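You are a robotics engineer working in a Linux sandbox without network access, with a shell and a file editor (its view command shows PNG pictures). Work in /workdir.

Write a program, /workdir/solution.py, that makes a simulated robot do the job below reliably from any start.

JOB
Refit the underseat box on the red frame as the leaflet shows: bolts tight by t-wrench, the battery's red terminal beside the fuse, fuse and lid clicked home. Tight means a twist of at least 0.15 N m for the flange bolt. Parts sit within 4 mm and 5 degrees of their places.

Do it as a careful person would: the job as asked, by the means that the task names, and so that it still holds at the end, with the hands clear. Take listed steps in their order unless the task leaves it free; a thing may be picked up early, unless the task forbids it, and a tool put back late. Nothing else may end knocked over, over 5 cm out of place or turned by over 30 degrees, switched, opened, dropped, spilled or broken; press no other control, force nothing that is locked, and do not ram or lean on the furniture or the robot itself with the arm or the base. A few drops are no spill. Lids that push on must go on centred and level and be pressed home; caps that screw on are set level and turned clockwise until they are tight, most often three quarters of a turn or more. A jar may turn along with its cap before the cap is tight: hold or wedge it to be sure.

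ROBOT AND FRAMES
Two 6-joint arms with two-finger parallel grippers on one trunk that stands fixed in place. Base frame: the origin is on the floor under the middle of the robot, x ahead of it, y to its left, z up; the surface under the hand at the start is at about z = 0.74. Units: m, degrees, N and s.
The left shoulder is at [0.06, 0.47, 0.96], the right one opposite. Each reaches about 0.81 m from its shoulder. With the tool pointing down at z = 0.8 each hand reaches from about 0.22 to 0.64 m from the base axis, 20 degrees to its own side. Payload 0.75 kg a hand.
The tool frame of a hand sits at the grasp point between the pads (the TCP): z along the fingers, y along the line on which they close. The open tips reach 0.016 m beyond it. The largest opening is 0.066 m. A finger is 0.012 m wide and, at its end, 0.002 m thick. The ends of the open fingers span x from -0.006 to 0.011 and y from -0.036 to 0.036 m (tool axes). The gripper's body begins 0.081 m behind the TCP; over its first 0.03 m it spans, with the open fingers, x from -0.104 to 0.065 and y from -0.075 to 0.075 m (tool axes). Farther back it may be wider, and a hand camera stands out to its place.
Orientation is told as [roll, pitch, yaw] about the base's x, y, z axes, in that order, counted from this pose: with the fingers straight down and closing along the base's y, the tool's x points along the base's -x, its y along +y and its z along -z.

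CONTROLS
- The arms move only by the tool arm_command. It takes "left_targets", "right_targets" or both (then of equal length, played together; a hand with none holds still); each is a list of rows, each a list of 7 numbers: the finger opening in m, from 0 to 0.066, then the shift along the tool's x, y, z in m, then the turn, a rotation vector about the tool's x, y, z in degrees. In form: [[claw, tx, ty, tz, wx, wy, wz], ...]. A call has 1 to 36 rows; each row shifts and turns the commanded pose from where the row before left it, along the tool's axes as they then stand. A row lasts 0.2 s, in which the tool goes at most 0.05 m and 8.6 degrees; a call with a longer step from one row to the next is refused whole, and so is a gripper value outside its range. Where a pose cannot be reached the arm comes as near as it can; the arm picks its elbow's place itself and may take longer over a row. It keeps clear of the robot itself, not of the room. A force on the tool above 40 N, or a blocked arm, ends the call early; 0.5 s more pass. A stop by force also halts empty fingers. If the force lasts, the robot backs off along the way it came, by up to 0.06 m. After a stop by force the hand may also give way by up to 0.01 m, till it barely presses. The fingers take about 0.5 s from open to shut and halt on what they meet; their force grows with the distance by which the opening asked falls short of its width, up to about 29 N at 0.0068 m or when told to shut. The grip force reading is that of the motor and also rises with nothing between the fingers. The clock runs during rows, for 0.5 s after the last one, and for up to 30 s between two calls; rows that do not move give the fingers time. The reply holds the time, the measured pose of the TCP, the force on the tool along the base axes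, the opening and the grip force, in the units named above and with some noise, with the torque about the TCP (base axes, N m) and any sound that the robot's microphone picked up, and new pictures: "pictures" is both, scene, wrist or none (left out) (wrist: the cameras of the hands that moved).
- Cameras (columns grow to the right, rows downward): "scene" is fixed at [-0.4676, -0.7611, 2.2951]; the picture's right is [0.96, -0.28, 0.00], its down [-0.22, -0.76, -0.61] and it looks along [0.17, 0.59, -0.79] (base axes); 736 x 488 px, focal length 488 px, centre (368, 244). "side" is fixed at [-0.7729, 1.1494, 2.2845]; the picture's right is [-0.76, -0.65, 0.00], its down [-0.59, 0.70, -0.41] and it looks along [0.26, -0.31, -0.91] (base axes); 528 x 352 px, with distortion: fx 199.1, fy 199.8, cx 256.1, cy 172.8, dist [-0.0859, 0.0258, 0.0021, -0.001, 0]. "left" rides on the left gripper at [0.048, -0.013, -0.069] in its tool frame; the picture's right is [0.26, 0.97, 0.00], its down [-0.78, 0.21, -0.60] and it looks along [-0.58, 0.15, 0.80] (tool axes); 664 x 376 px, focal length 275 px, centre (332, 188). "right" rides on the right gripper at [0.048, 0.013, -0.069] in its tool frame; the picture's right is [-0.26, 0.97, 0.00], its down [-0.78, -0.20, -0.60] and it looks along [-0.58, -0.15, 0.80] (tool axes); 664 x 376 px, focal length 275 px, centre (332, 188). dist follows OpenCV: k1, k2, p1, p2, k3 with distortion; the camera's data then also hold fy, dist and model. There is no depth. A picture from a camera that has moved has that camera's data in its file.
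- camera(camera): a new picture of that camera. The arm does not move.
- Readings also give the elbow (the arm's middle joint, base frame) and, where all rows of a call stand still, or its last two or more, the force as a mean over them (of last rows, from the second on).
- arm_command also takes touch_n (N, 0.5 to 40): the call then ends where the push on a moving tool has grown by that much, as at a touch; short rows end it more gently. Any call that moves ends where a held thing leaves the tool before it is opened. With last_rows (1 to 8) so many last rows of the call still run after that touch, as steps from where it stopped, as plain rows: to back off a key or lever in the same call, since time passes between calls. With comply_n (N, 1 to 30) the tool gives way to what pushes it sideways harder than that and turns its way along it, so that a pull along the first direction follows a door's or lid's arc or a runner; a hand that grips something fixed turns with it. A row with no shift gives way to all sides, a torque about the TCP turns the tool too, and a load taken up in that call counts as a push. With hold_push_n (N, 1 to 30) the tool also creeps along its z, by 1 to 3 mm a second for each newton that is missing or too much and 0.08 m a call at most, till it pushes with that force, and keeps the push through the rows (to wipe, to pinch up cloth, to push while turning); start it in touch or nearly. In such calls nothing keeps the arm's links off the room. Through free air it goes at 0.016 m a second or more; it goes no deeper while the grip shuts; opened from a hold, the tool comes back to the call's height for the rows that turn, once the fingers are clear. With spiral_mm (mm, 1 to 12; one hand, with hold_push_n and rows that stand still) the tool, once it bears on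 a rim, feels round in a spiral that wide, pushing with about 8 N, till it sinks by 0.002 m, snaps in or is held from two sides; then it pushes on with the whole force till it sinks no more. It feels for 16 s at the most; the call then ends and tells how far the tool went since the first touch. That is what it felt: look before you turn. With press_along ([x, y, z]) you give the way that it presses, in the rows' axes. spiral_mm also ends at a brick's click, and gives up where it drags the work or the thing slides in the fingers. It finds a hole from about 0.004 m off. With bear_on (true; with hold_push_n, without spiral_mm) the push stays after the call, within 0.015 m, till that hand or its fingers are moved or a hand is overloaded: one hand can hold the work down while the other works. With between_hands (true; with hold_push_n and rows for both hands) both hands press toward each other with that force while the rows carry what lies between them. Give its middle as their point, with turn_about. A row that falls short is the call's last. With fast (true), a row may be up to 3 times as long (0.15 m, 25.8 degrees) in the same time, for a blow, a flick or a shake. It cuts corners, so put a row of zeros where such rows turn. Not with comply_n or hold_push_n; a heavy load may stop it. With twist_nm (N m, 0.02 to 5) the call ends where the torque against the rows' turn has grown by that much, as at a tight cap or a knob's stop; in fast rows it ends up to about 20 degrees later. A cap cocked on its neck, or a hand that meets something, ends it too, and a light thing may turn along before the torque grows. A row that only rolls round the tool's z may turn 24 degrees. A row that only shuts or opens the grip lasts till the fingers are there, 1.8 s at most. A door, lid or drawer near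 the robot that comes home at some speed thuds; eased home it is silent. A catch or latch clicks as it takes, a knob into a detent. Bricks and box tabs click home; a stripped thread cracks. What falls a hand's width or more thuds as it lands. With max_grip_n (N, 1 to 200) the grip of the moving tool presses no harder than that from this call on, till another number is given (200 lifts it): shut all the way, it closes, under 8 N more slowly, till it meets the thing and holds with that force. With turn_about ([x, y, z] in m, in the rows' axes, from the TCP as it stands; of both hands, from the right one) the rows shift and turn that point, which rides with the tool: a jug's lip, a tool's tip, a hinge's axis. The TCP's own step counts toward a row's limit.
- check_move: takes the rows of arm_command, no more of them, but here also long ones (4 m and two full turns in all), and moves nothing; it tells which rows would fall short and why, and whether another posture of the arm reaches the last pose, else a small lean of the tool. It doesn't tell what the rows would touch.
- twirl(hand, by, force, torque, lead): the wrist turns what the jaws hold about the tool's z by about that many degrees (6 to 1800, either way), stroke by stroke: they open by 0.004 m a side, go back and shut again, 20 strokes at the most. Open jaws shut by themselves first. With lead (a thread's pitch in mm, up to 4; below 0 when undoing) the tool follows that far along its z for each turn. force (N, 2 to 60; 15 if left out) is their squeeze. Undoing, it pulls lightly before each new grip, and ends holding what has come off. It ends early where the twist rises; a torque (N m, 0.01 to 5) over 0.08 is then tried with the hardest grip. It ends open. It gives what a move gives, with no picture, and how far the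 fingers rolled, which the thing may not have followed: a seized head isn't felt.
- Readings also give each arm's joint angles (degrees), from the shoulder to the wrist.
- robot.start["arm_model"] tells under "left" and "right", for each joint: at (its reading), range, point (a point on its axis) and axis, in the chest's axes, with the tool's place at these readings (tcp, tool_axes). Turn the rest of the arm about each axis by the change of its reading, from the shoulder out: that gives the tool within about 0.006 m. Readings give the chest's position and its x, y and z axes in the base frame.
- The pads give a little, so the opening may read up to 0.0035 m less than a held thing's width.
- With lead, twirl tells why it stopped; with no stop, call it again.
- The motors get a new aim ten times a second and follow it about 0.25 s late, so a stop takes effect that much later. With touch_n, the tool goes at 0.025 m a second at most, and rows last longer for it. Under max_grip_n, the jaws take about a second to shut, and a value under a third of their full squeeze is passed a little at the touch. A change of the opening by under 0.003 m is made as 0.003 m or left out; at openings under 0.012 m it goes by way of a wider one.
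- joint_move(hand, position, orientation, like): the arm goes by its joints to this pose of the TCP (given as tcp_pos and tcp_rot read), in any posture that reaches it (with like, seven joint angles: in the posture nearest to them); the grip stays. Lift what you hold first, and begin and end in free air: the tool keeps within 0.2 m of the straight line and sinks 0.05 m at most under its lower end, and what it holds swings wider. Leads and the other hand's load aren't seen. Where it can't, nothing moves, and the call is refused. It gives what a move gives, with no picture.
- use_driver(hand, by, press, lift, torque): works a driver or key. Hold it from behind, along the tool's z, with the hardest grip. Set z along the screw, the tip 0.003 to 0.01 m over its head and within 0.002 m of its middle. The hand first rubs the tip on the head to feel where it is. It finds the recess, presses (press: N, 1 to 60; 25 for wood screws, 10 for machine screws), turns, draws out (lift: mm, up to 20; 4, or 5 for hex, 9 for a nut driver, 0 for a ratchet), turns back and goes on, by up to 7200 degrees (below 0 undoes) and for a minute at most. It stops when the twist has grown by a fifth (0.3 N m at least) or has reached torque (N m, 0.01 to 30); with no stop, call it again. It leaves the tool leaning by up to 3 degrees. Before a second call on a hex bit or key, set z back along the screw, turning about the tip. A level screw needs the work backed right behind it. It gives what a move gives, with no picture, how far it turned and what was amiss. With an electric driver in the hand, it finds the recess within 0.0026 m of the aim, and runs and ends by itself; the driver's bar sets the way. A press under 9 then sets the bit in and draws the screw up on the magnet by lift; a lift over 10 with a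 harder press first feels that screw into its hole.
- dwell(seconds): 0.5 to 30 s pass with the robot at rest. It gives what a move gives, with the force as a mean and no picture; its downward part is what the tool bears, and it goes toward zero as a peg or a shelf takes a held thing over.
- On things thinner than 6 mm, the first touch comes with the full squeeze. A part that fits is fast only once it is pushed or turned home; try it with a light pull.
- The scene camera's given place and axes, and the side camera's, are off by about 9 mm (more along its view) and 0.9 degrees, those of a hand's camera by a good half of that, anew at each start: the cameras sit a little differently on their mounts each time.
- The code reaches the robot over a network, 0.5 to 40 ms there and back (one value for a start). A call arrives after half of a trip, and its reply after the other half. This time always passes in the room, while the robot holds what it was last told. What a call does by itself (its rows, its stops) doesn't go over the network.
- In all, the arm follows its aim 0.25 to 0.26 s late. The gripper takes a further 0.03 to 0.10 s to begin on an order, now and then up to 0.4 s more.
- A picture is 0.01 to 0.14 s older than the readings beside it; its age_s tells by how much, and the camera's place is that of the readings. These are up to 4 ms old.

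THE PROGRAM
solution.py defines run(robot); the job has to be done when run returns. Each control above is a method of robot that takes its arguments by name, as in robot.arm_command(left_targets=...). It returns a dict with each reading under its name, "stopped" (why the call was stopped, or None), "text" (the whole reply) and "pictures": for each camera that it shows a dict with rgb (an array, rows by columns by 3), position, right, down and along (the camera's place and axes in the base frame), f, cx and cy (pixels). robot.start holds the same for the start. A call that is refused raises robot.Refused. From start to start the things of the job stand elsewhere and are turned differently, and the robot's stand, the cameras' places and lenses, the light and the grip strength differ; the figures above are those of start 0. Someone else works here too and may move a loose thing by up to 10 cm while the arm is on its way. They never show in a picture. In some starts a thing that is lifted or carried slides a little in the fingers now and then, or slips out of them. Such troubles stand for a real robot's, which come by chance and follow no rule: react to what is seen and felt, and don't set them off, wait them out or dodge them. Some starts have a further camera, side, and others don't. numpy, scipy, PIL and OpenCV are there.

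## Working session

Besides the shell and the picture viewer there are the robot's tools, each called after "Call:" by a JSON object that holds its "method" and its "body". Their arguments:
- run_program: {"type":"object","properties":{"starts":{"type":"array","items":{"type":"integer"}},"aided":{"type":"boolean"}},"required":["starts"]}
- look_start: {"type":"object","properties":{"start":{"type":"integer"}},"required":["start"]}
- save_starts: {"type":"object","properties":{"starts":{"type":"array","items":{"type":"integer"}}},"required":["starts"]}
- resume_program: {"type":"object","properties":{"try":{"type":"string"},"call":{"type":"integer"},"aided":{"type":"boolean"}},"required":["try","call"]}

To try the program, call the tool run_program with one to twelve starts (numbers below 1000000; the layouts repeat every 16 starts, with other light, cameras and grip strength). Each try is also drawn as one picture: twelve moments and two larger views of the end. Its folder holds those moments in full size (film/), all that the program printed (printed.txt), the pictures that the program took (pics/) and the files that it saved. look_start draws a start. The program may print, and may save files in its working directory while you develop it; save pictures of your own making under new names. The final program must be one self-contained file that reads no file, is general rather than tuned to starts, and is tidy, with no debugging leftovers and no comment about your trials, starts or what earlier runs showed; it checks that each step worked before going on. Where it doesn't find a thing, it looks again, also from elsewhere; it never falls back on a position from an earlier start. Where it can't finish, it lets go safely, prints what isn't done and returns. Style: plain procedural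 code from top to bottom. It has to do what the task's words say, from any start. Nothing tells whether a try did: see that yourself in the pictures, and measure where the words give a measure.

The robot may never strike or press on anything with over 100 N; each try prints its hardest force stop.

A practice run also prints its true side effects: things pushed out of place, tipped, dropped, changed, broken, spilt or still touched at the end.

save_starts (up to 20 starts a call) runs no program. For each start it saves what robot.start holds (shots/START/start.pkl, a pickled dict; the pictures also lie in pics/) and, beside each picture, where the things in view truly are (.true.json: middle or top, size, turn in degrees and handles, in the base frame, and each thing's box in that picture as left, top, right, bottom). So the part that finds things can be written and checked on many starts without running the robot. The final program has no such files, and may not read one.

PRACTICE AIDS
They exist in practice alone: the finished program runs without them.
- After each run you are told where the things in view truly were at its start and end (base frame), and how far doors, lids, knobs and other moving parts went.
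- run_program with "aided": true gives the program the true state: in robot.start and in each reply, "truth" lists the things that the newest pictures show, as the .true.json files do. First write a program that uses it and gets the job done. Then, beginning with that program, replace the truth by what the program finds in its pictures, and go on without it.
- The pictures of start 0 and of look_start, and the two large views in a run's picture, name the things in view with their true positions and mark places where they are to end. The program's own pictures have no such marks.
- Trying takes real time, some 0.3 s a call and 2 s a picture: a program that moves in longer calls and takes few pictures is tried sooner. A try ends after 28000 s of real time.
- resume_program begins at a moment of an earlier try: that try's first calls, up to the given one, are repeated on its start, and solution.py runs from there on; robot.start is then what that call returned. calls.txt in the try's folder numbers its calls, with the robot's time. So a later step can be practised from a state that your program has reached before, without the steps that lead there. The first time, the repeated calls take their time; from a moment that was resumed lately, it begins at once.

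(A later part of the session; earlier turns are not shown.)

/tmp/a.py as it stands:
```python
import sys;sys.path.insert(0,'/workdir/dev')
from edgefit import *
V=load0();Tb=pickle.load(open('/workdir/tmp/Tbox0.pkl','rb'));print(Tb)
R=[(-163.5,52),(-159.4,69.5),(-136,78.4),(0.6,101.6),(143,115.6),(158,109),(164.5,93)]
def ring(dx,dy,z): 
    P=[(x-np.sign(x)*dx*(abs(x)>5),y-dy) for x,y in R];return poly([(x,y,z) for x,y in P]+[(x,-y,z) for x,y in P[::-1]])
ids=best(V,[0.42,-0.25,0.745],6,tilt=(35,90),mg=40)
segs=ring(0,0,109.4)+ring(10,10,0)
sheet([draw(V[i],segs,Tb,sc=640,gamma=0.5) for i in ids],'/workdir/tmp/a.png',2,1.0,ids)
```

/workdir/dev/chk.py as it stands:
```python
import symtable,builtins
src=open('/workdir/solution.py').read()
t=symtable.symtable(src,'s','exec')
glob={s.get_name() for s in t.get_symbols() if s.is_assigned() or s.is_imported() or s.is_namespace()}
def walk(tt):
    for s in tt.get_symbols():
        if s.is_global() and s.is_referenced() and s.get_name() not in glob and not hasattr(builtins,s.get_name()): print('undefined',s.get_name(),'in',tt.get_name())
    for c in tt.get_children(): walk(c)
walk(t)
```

```bash
cd /workdir; wc -l src/*.py; cat dev/mk.sh
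```

```text
   238 src/p1.py
   174 src/p2.py
   185 src/p3.py
   252 src/p4.py
   109 src/p5.py
   208 src/p6.py
    29 src/p7.py
    91 src/p7a.py
    78 src/p7b.py
   240 src/p7c.py
   203 src/p8.py
   230 src/p9.py
   417 src/p9a.py
    66 src/p9b.py
  2520 total
#!/bin/bash
# usage: mk.sh [dev modules...]  -> solution.py = src/p*.py + dev modules
cd /workdir; f=""; for a in "$@"; do f="$f dev/$a.py"; done; cat src/p*.py $f > solution.py; python -c "import ast;ast.parse(open('solution.py').read())"
python dev/chk.py
```

```bash
cd /workdir; cat src/p8*.py
```

```text
# ------------------------------------------------------ taking and putting

def lowest(h, T, gap, name, most=0.003):
    """The tool's pose T, raised just enough for the fingers to stay off what is around."""
    poses = [up(z) @ T for z in np.arange(0, most + 1e-6, 0.0005)]
    return max(poses, key=lambda U: min(distances(at(U, hand_points(gap)), (name,)).min(), 0.0005))


def go_above(h, T, height, gap=None):
    """Travel to a place above T, in the posture that also reaches T. A load that cannot be lifted there
    arrives tipped, so that the shoulder only has to sink from there on."""
    q = posture(h, T, 1.5)
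    travel(h, solve(h, up(height) @ (T if q is None or may_rise(h, q) else tipped(h, T, 5)), q, 1.5), gap)


def pinch(h, T, gap):
    """Lower the tool to T with the fingers open by `gap`, shut them and give their opening."""
    line(h, up(0.008) @ T, gap, step=0.008)
    learn(h)
    settle(h, up(0.008) @ T, tolerance=0.0007, tries=4)
    if here(h)[2, 3] > T[2, 3] + 0.011:
        raise Failed('the fingers have landed on something')
    line(h, T, step=0.003)
    settle(h, T, tolerance=0.001, tries=2)
    return grip(h, 0)


def carry(h, name, I):
    """Note that a hand holds a thing, whose pose in the tool frame is I."""
    hold(h, name, at(I, outline(name)), *load_of(name, inv(I)))
    ARM[h]['inside'] = I
    WORLD.pop(name, None)


def holder(name):
    return next((h for h in HANDS if ARM[h]['thing'] == name), None)


def held(h):
    """The pose of the thing in a hand."""
    return here(h) @ ARM[h]['inside']


def finger_solids(T, gap):
    return [ConvexHull(at(T, part)).equations * [1, 1, 1, -1] for part in finger_parts(gap)]


def see_held(name, views, I, gap, T):
    """The pose, in the frame of the tool at T, of a thing that was at I between the fingers, and its score.
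    It may have swung about the pads or slid down, and the box may hide some of it."""
    box = [np.c_[faces[:, :3] @ T[:3, :3], faces[:, 3] - faces[:, :3] @ T[:3, 3]] for faces in WORLD.get('box', [])]
    solids, doubt, down = finger_solids(np.eye(4), gap) + box, kind(name)['doubt'], -T[2, :3]
    model, spins = (BOLT_CLOSE, range(0, 60, 8)) if name in BOLTS else (kind(name)['model'], [0])
    changes = np.array([[*down * drop, droop * doubt[3], swing, 0] for swing in range(-30, 31, 2)
                        for drop in (0, 2, 4, 6, 9) for droop in (-2, -1, 0, 1, 2)])
    scores = edge_scores(views, model, I, changes, 2, solids, PAD)[0]
    likely = changes[np.argsort(0.001 * np.abs(changes).sum(1) - scores)]
    starts = [np.zeros(6), likely[0], likely[np.abs(likely - likely[0]).max(1) > 5][0]]
    fits = [refine(views, model, shift(PAD) @ twist(change) @ shift(-PAD) @ I @ pose(rz(spin)), doubt,
                   solids=solids, pivot=PAD) for change, spin in product(starts, spins)]
    fits = [(J @ pose(rz(bearing((inv(J) @ I)[:3, 0]) * (name in BOLTS))), score) for J, score in fits]
    return max(fits, key=lambda fit: fit[1] - 0.003 * angle(fit[0], I) - 6 * np.linalg.norm(at(fit[0] @ inv(I), PAD) - PAD))


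def check_hold(h):
    """Make sure that a hand still holds its thing, and see how it sits between the fingers. Of the box its own
    camera shows too little, so the other hand looks too."""
    name, how, T = ARM[h]['thing'], ARM[h]['grip'], here(h)
    if abs(opening(h) - how['width']) > 0.0015 + (0.1 if how['seats'] else 0.2) * how['width'] or opening(h) < 0.001:
        raise Failed('the %s is not well in the hand' % name)
    if how['seats']:
        views = [dict(snap(h), free=WHOLE)]
        if name == 'box':
            views += look(at(held(h), 0.1 * Z), 0.33, 2, (), (10, 60), OTHER[h])
            park(OTHER[h])
        views = [dict(view, camera=inv(T) @ view['camera']) for view in views]
        I, score = see_held(name, views, ARM[h]['inside'], opening(h), T)
        print('   hold', name, desc(inv(ARM[h]['inside']) @ I), round(score, 2), opening(h), 'tilt %.0f' % slant((here(h) @ I)[:3, 2]), NOW['is'](name, here(h) @ I))  # DBG
        NOW['extra'].append((NOW['pictures'], len(views), name, h, ARM[h]['inside'], I, T, how))  # DBG
        if score > 0.15:
            carry(h, name, I)


def take(h, name, how, T):
    """Pick a thing up from where it is known to be, with the tool at T."""
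    K, P = kind(name), PLACE[name]
    NOW['tried'].append(T)
    q = solve(h, up(K['rise']) @ T, posture(h, T), 1.5)
    travel(h, q, next((gap for gap in (0.066, 0.045) if clearance(h, q, gap) > 0.006), how['gap']))
    seen, score = refine([snap(h)], K['model'], P, [1.2, 1.2, 0.3, 0.3, 0.3, K['doubt'][5]], pull=0.005)
    print('   pre', name, h, desc(T), ((seen - P)[:3, 3] * 1000).round(1), round(score, 2), NOW['is'](name, seen))  # DBG
    if score < (0.1 if name in BOLTS + ['wrench'] else 0.2):
        raise Failed('the %s is not where it was' % name)
    shifts, T = slide(h, name, P, T), seen @ inv(P) @ T
    put(name, seen)
    if pinch(h, lowest(h, T, how['gap'], name), how['gap']) < 0.001:
        NOW['missed'].append(middle(name))
        raise Failed('the fingers missed the %s' % name)
    I = shift((inv(here(h)) @ T)[:3, 3] * [1, 0, 1]) @ inv(how['tool'])
    for by in shifts:
        line(h, shift(by + 0.001 * Z) @ T, step=0.003)
        put(name, shift(by) @ seen)
    if shifts:
        T = shift(shifts[-1]) @ T
        learn(h, 0.5)
        print('   slid', by, desc(inv(T) @ here(h)), strain(h, joints(h), load_of(name, inv(I))))  # DBG
    ARM[h].update(grip=how, taken=goal(h))
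    carry(h, name, I)
    NOW['limit'] = np.clip(strain(h, joints(h)) + 0.3, STALL - 0.55, STALL + 0.1)
    line(h, up(K['rise']) @ T, step=0.008)
    check_hold(h)
    NOW['tried'].pop()


def let_go(h, gap, rise):
    """Open the fingers and raise the hand."""
    hold(h)
    follow(h, [joints(h)], gap)
    line(h, up(rise) @ goal(h), step=0.008)


def put_down(h, P):
    """Set the held thing down at P."""
    name, gap = ARM[h]['thing'], ARM[h]['grip']['gap']
    T, rise = lowest(h, P @ inv(ARM[h]['inside']), gap, name), kind(name)['rise']
    print('   put down', name, desc(P))  # DBG
    go_above(h, T, rise)
    line(h, T, step=0.005)
    put(name, P)
    let_go(h, gap, rise)


def ways_on(h, endings, places, left):
    """The effort of each way to go on with the thing in a hand: the endings, the places, and last of all putting
    it back. A slight swing in the fingers is overlooked where that helps, any swing where nothing else does."""
    name, how, seen = ARM[h]['thing'], ARM[h]['grip'], ARM[h]['inside']
    meant, slight = inv(how['tool']), 4 if 'lies' in kind(name) else 1.5
    nearer = pose(between(seen, meant, slight / max(angle(seen, meant), slight))[:3, :3], seen[:3, 3])
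    tables = [np.r_[efforts(h, name, dict(how, tool=inv(I)), endings, places) + left + extra, 1e3]
              for I, extra in ((seen, 0), (nearer, 1.5), (meant, 100))]
    best = np.argmin(np.min(tables, 1))
    if best == 1:
        carry(h, name, nearer)
    return tables[best]


def where_taken(h):
    """The pose of the held thing with the hand back where it took it."""
    P = ARM[h]['taken'] @ ARM[h]['inside']
    heights = [at(T, outline(ARM[h]['thing']))[:, 2].min() for T in (P, PLACE[ARM[h]['thing']])]
    return up(max(0, heights[1] - heights[0])) @ P


def fetch(name, endings):
    """Bring a thing above its place, in a grip in which it can be fitted there; gives the hand and the
    ending that it can take. With no endings, the thing is put aside."""
    used = []
    while len(used) < 6:
        locate(name)
        h, how, T, places, left = plan(name, PLACE[name], endings, used)
        park(OTHER[h])
        take(h, name, how, T)
        costs = ways_on(h, endings, places, left)
        while costs.argmin() < len(endings):
            k = costs.argmin()
            go_above(h, endings[k][0] @ inv(ARM[h]['inside']), (endings[k][-1] - endings[k][0])[2, 3])
            check_hold(h)
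            costs = np.where(np.isinf(costs), np.inf, ways_on(h, endings, places, left))
            if np.isfinite(costs[k]) or ARM[h]['mass'] > HEAVY:
                return h, endings[k]
        used.append((places + [where_taken(h)])[costs.argmin() - len(endings)])
        put_down(h, used[-1])
        if not endings:
            return None
    raise Failed('the %s could not be brought into a good grip' % name)


def enter(h, P, mouth, entry, play, lever, check, turns=()):
    """Lower the held thing toward P and by `entry` into an opening whose mouth is `mouth` above P. Where it
    lands on the rim, try again turned or beside that place. Gives the tool's pose that takes it on to P."""
    def sunk():
        return (P[2, 3] + mouth - held(h)[2, 3]) / entry

    ahead = unit((P @ inv(ARM[h]['inside']))[:3, :3] @ (Z - X) * [1, 1, 0] + 1e-9)
    beside = np.cross(Z, ahead)
    around = [(-a, -b, 0) for a, b in [(0, 0), (0.6, 0), *ring(1.1, 6)[[1, 5, 3, 0, 2, 4]], *ring(2, 7)]]
    for a, b, turn in around[:4] + [(-0.3, 0, turn) for turn in turns] + around[4:]:
        I = ARM[h]['inside']
        T = shift((a * ahead + b * beside) * play) @ P @ pose(rz(turn)) @ inv(I)
        line(h, up(mouth + 0.0045) @ T, step=0.008)
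        learn(h)
        settle(h, up(mouth + 0.0035) @ T, I[:3, 3], 0.3 * play + 0.0001, lever, 6)
        line(h, up(mouth - entry) @ T, step=0.003)
        print('   enter', round(a, 1), round(b, 1), turn, desc(inv(P) @ held(h)), NOW['spy'](h))  # DBG
        if 0.35 < sunk() < 0.6:    # it may only have slid in the fingers
            check(h)
        if sunk() > 0.35:
            return shift((here(h) - T)[:3, 3] * [1, 1, 0]) @ T
        line(h, up(mouth + 0.008) @ T, step=0.004)
        check(h)
    raise Failed('the %s does not go in' % ARM[h]['thing'])
```

```bash
cd /workdir; cat src/p9_*.py 2>/dev/null || ls src
```

```text
p1.py
p2.py
p3.py
p4.py
p5.py
p6.py
p7.py
p7a.py
p7b.py
p7c.py
p8.py
p9.py
p9a.py
p9b.py
```

```bash
cd /workdir; cat src/p9.py
```

```text
# ------------------------------------------------------ the box and its parts

def hole(name, n, height):
    return at(PLACE[name], np.r_[HOLES[n], height] * MM)


def see_ring(views, model, point):
    """The middle of a hole or collar that is expected at a point."""
    T, score = refine(views, model, shift(point), [2, 2, 0.7, 0, 0, 0], (3, 2, 2, 1, 1, 0, 0, 0))
    print('   ring', ((T[:3, 3] - point) * 1000).round(1), round(score, 2))  # DBG
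    if score < 0.15:
        raise Failed('a hole for a bolt is not seen')
    return T[:3, 3]


def see_box(x, tilt=0.3):
    """Look at the part of the box around x (mm), and note where the box is as seen from there."""
    views = look(at(PLACE['box'], np.array([x, 0, 105]) * MM), 0.2, 3, ('box', 'frame', 'battery'), (0, 40))
    B, score = refine(views, BOX, PLACE['box'], [2, 2, 3 * tilt, tilt, 0.7 * tilt, 0.5])
    print('   box', desc(B), round(score, 2), NOW['is']('box', B))  # DBG
    if score < SURE:
        raise Failed('the box is not seen on the frame')
    put('box', B)


def eased(h, P):
    """The tool's pose that has the box at P. If the box has swung so that the hand has no room there, the hand
    turns back as far as it needs to; the frame then swings the box back."""
    tools = [P @ inv(ARM[h]['inside']) @ about(PAD, ry(turn)) for turn in sorted(range(-30, 31, 3), key=abs)]
    return max(tools, key=lambda T: min(least_room(h, trace(h, ARM[h]['q'], [T]), 0.012, ('load',), 0.03), 0.004))


def lower_box(seat):
    h, _ = fetch('box', [lifts(up(0.02) @ seat, 0.125)])
    for height in (0.135, 0.122, 0.075, 0.045):
        T = eased(h, up(height) @ seat)
        line(h, T, step=0.005)
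        learn(h)
        settle(h, T, ARM[h]['centre'], 0.002, 0.15, 4)
        print('   box at', height, desc(inv(seat) @ held(h)), 'strain', strain(h, joints(h)))  # DBG
        if here(h)[2, 3] > T[2, 3] + 0.012:
            raise Failed('the box has caught on the frame')
        if height > 0.05:
            check_hold(h)
    for height in (0.025, 0.006):
        line(h, eased(h, up(height) @ seat), step=0.004)
        print('   box at', height, desc(inv(seat) @ held(h)), NOW['read'][h + '_wrist_force'])  # DBG
    put('box', seat)
    let_go(h, 0.012, 0.06)
    see_box(0, 0.8)


def fit_box():
    """Clear the frame, note where two of its holes are, and lower the box into it."""
    def seated():
        B = PLACE['box']
        return apart(B, seat) < 0.006 and angle(B, seat) < 2 and B[2, 3] < seat[2, 3] + 0.003

    seat = level(PLACE['frame']) @ up(BOX_RISE * MM)
    for name in ['fuse'] + BOLTS:
        if name in WORLD and cv2.pointPolygonTest(np.float32(RIM), at(inv(seat), middle(name))[:2] / MM, True) > -45:
            fetch(name, [])
    for n in {0, 2} - set(THREADS):
        views = look(hole('frame', n, PLATE_TOP), 0.15, 3, ('frame',), (0, 35))
        THREADS[n] = see_ring(views, THREAD, hole('frame', n, PLATE_TOP)), views
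    first, second = THREADS[0][0], THREADS[2][0]
    R = rz(bearing(second - first) - bearing(HOLES[2] - HOLES[0]))
    seat = pose(R, (first + second) / 2 - R @ np.r_[(HOLES[0] + HOLES[2]) / 2, PLATE_TOP - BOX_RISE] * MM)
    if apart(PLACE['box'], seat) < 0.15:
        locate('box')
    if not seated():
        lower_box(seat)
    if not seated():
        raise Failed('the box does not sit on the frame')
    FITTED.add('box')


def collar_error(n):
    """How far the n-th collar has to move to be over its hole, as seen from where the hole was seen."""
    thread, views = THREADS[n]
    park(OTHER[views[0]['hand']])
    above = thread + (COLLAR_TOP + BOX_RISE - PLATE_TOP) * MM * Z
    return (above - see_ring([look_again(view) for view in views], COLLAR, above)) * [1, 1, 0]


def drag_box(end, by):
    """Take the wall of the box near one of its ends, and shift it a little."""
    options = [(effort(h, 'box', lifts(PLACE['box'], 0.03), how, 0.014), h, how)
               for h in HANDS for how in wall_grips((105 * end, 120 * end), 4)]
    cost, h, how = min(options, key=lambda option: option[0])
    if np.isinf(cost):
        raise Failed('no hand reaches the end of the box')
    park(OTHER[h])
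    T = PLACE['box'] @ how['tool']
    go_above(h, T, 0.03, 0.014)
    pinch(h, T, 0.014)
    slide = ((here(h) - T)[:3, 3] @ T[:3, 1]) * T[:3, 1]
    settle(h, shift((by - slide) * [1, 1, 0]) @ here(h), tolerance=0.0004, tries=5)
    let_go(h, 0.014, 0.03)


def line_up_box():
    """Bring the collars of the box over the frame's holes."""
    for attempt in range(8):
        errors = {np.sign(HOLES[n][0]): collar_error(n) for n in THREADS}
        print('   line up', {k: (e * 1000).round(1) for k, e in errors.items()})  # DBG
        end = max(errors, key=lambda end: np.linalg.norm(errors[end]))
        if np.linalg.norm(errors[end]) < 0.0011 + 0.00015 * attempt:
            return
        see_box(140 * end)
        drag_box(end, 0.85 * errors[end])
    raise Failed('the box could not be lined up with the holes')


def stands(name, seat):
    """Tell if a bolt that was set down near its seat is seen to stand there."""
    if name not in WORLD or apart(PLACE[name], seat) > 0.004:
        return False
    views = look(middle(name), 0.13, 2, (name, 'box'), (25, 60))
    P, score = max((refine(views, BOLT, seat @ pose(rz(yaw)), [1, 1, 1, 3, 3, 8], solids=WORLD['box'])
                    for yaw in (0, 20, 40)), key=lambda fit: fit[1])
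    print('   started', desc(inv(seat) @ P), round(score, 2), NOW['is'](name, P))  # DBG
    upright = score > 0.12 and slant(P[:3, 2]) < 8 and P[2, 3] < seat[2, 3] + 0.003
    put(name, level(P) if upright else P)
    return upright


def start_bolt(n):
    """Set a bolt into the n-th hole and give it a first turn with the fingers."""
    name = BOLTS[n]
    collar = hole('box', n, COLLAR_TOP)
    if not stands(name, shift(collar + 0.0048 * Z)):
        seat = shift(see_ring(look(collar, 0.15, 3, ('box', 'frame'), (0, 40)), COLLAR, collar) + 0.0048 * Z)
        stages = (0, 0), (0, 20), (0, 40), (0.03, 40), (0.03, 20), (0.03, 0)
        endings = [[up(z) @ seat @ pose(rz(yaw - turn)) for z, turn in stages] for yaw in range(0, 360, 15)]
        h, way = fetch(name, endings)
        T = enter(h, way[0], 0.0052, 0.0065, 0.0012, 0.012, check_hold)
        foot = at(T, ARM[h]['inside'][:3, 3])
        qs = trace(h, ARM[h]['q'], [up(-0.003) @ about(foot, rz(-turn)) @ T for turn in range(5, 41, 5)])
        if qs is None or not follow(h, qs):
            raise Failed('the %s cannot be turned' % name)
        print('   turned', desc(inv(seat) @ held(h)), NOW['spy'](h))  # DBG
        put(name, seat)
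        let_go(h, 0.022, 0.03)
        if not stands(name, seat):
            raise Failed('the %s does not stand in its hole' % name)
    FITTED.add(name)


def push_down(h, force):
    """Push straight down with about this force, from where the hand was last led. With no force the hand
    only leans on the friction of its joints."""
    q = ARM[h]['q']
    down = torques(h, q, -Z, PAD)
    way = np.clip(down / 0.05, -1, 1) * (1 if force else 0.6)
    send(h, [aim(h, q, way) + np.degrees(force * down / STIFFNESS)] * 3)


def press_home(h, T, seat, gap):
    """Lower the tool to T and push, harder each time, until the held thing is heard to click into its seat
    and does not pop out as the fingers open."""
    name, clicks = ARM[h]['thing'], NOW['clicks']
    line(h, T, step=0.003)
    for force in (4, 7, 10, 12):
        push_down(h, force)
        print('   press', force, desc(held(h)), NOW['read'][h + '_wrist_force'], NOW['read'][h + '_ft_torque'])  # DBG
        if NOW['clicks'] > clicks:
            push_down(h, 0)
            grip(h, gap)
            print('   opened', desc(held(h)), NOW['read'][h + '_wrist_force'], NOW['clicks'] - clicks)  # DBG
            if NOW['clicks'] > clicks:
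                put(name, seat)
                FITTED.add(name)
                return let_go(h, gap, 0.05)
            grip(h, 0)
    raise Failed('the %s does not click home' % name)


def sits(seat):
    """Tell if the battery, if it was set down near its seat, is seen to sit there."""
    if 'battery' not in WORLD or apart(PLACE['battery'], seat) > 0.04:
        return False
    views = look(middle('battery') + 0.045 * Z, 0.2, 2, ('box', 'battery'))
    P, score = refine(views, BATTERY, PLACE['battery'], [2, 2, 3, 2, 2, 2], solids=WORLD['box'])
    print('   fitted', desc(inv(seat) @ P), round(score, 2), NOW['is']('battery', P))  # DBG
    put('battery', P)
    return score > 0.15 and apart(P @ up(0.07), seat @ up(0.07)) < 0.004 and angle(P, seat) < 4


def fit_battery():
    """The battery's red terminal is at its low y, as is the fuse in the box."""
    see_box(-110)
    seat = PLACE['box'] @ shift(np.array([-111.9, 0, 4.4]) * MM)
    if not sits(seat):
        h, _ = fetch('battery', [lifts(up(0.015) @ seat, 0.1)])
        T = enter(h, seat, 0.0296, 0.006, 0.002, 0.04, check_hold)
        low = next((z for z in (0.002, 0.005, 0.008, 0.012)
                    if least_room(h, straight(h, ARM[h]['q'], up(z) @ T), 0.044, ('load',), 0.002) > 0.001), 0.015)
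        line(h, up(low) @ T, step=0.004)
        print('   lowered', low, desc(inv(seat) @ held(h)), NOW['spy'](h))  # DBG
        put('battery', seat)
        let_go(h, 0.046, 0.05)
        if not sits(seat):
            raise Failed('the battery does not sit in its well')
    FITTED.add('battery')


def fit_fuse():
    if 'fuse' in FITTED:
        return
    see_box(SOCKET[0])
    h, way = fetch('fuse', [lifts(PLACE['box'] @ pose(rz(yaw), (SOCKET - 14 * Z) * MM), 0.06) for yaw in (0, 180)])
    seat = up(-0.003) @ way[0]
    press_home(h, enter(h, seat, 0.011, 0.008, 0.0008, 0.015, check_hold), seat, 0.028)


def fit_lid():
    if 'lid' in FITTED:
        return
    see_box(-107)
    seat = PLACE['box'] @ shift(np.array([-107, 0, 99.5]) * MM)
    h, _ = fetch('lid', [lifts(seat, 0.04)])
    I = ARM[h]['inside']
    for height in (0.013, 0.005):
        line(h, up(height + 0.001) @ seat @ inv(I), step=0.008)
        learn(h)
        settle(h, up(height) @ seat @ inv(I), I[:3, 3], 0.0006, 0.06, 5)
    press_home(h, seat @ inv(I), seat, 0.026)
```

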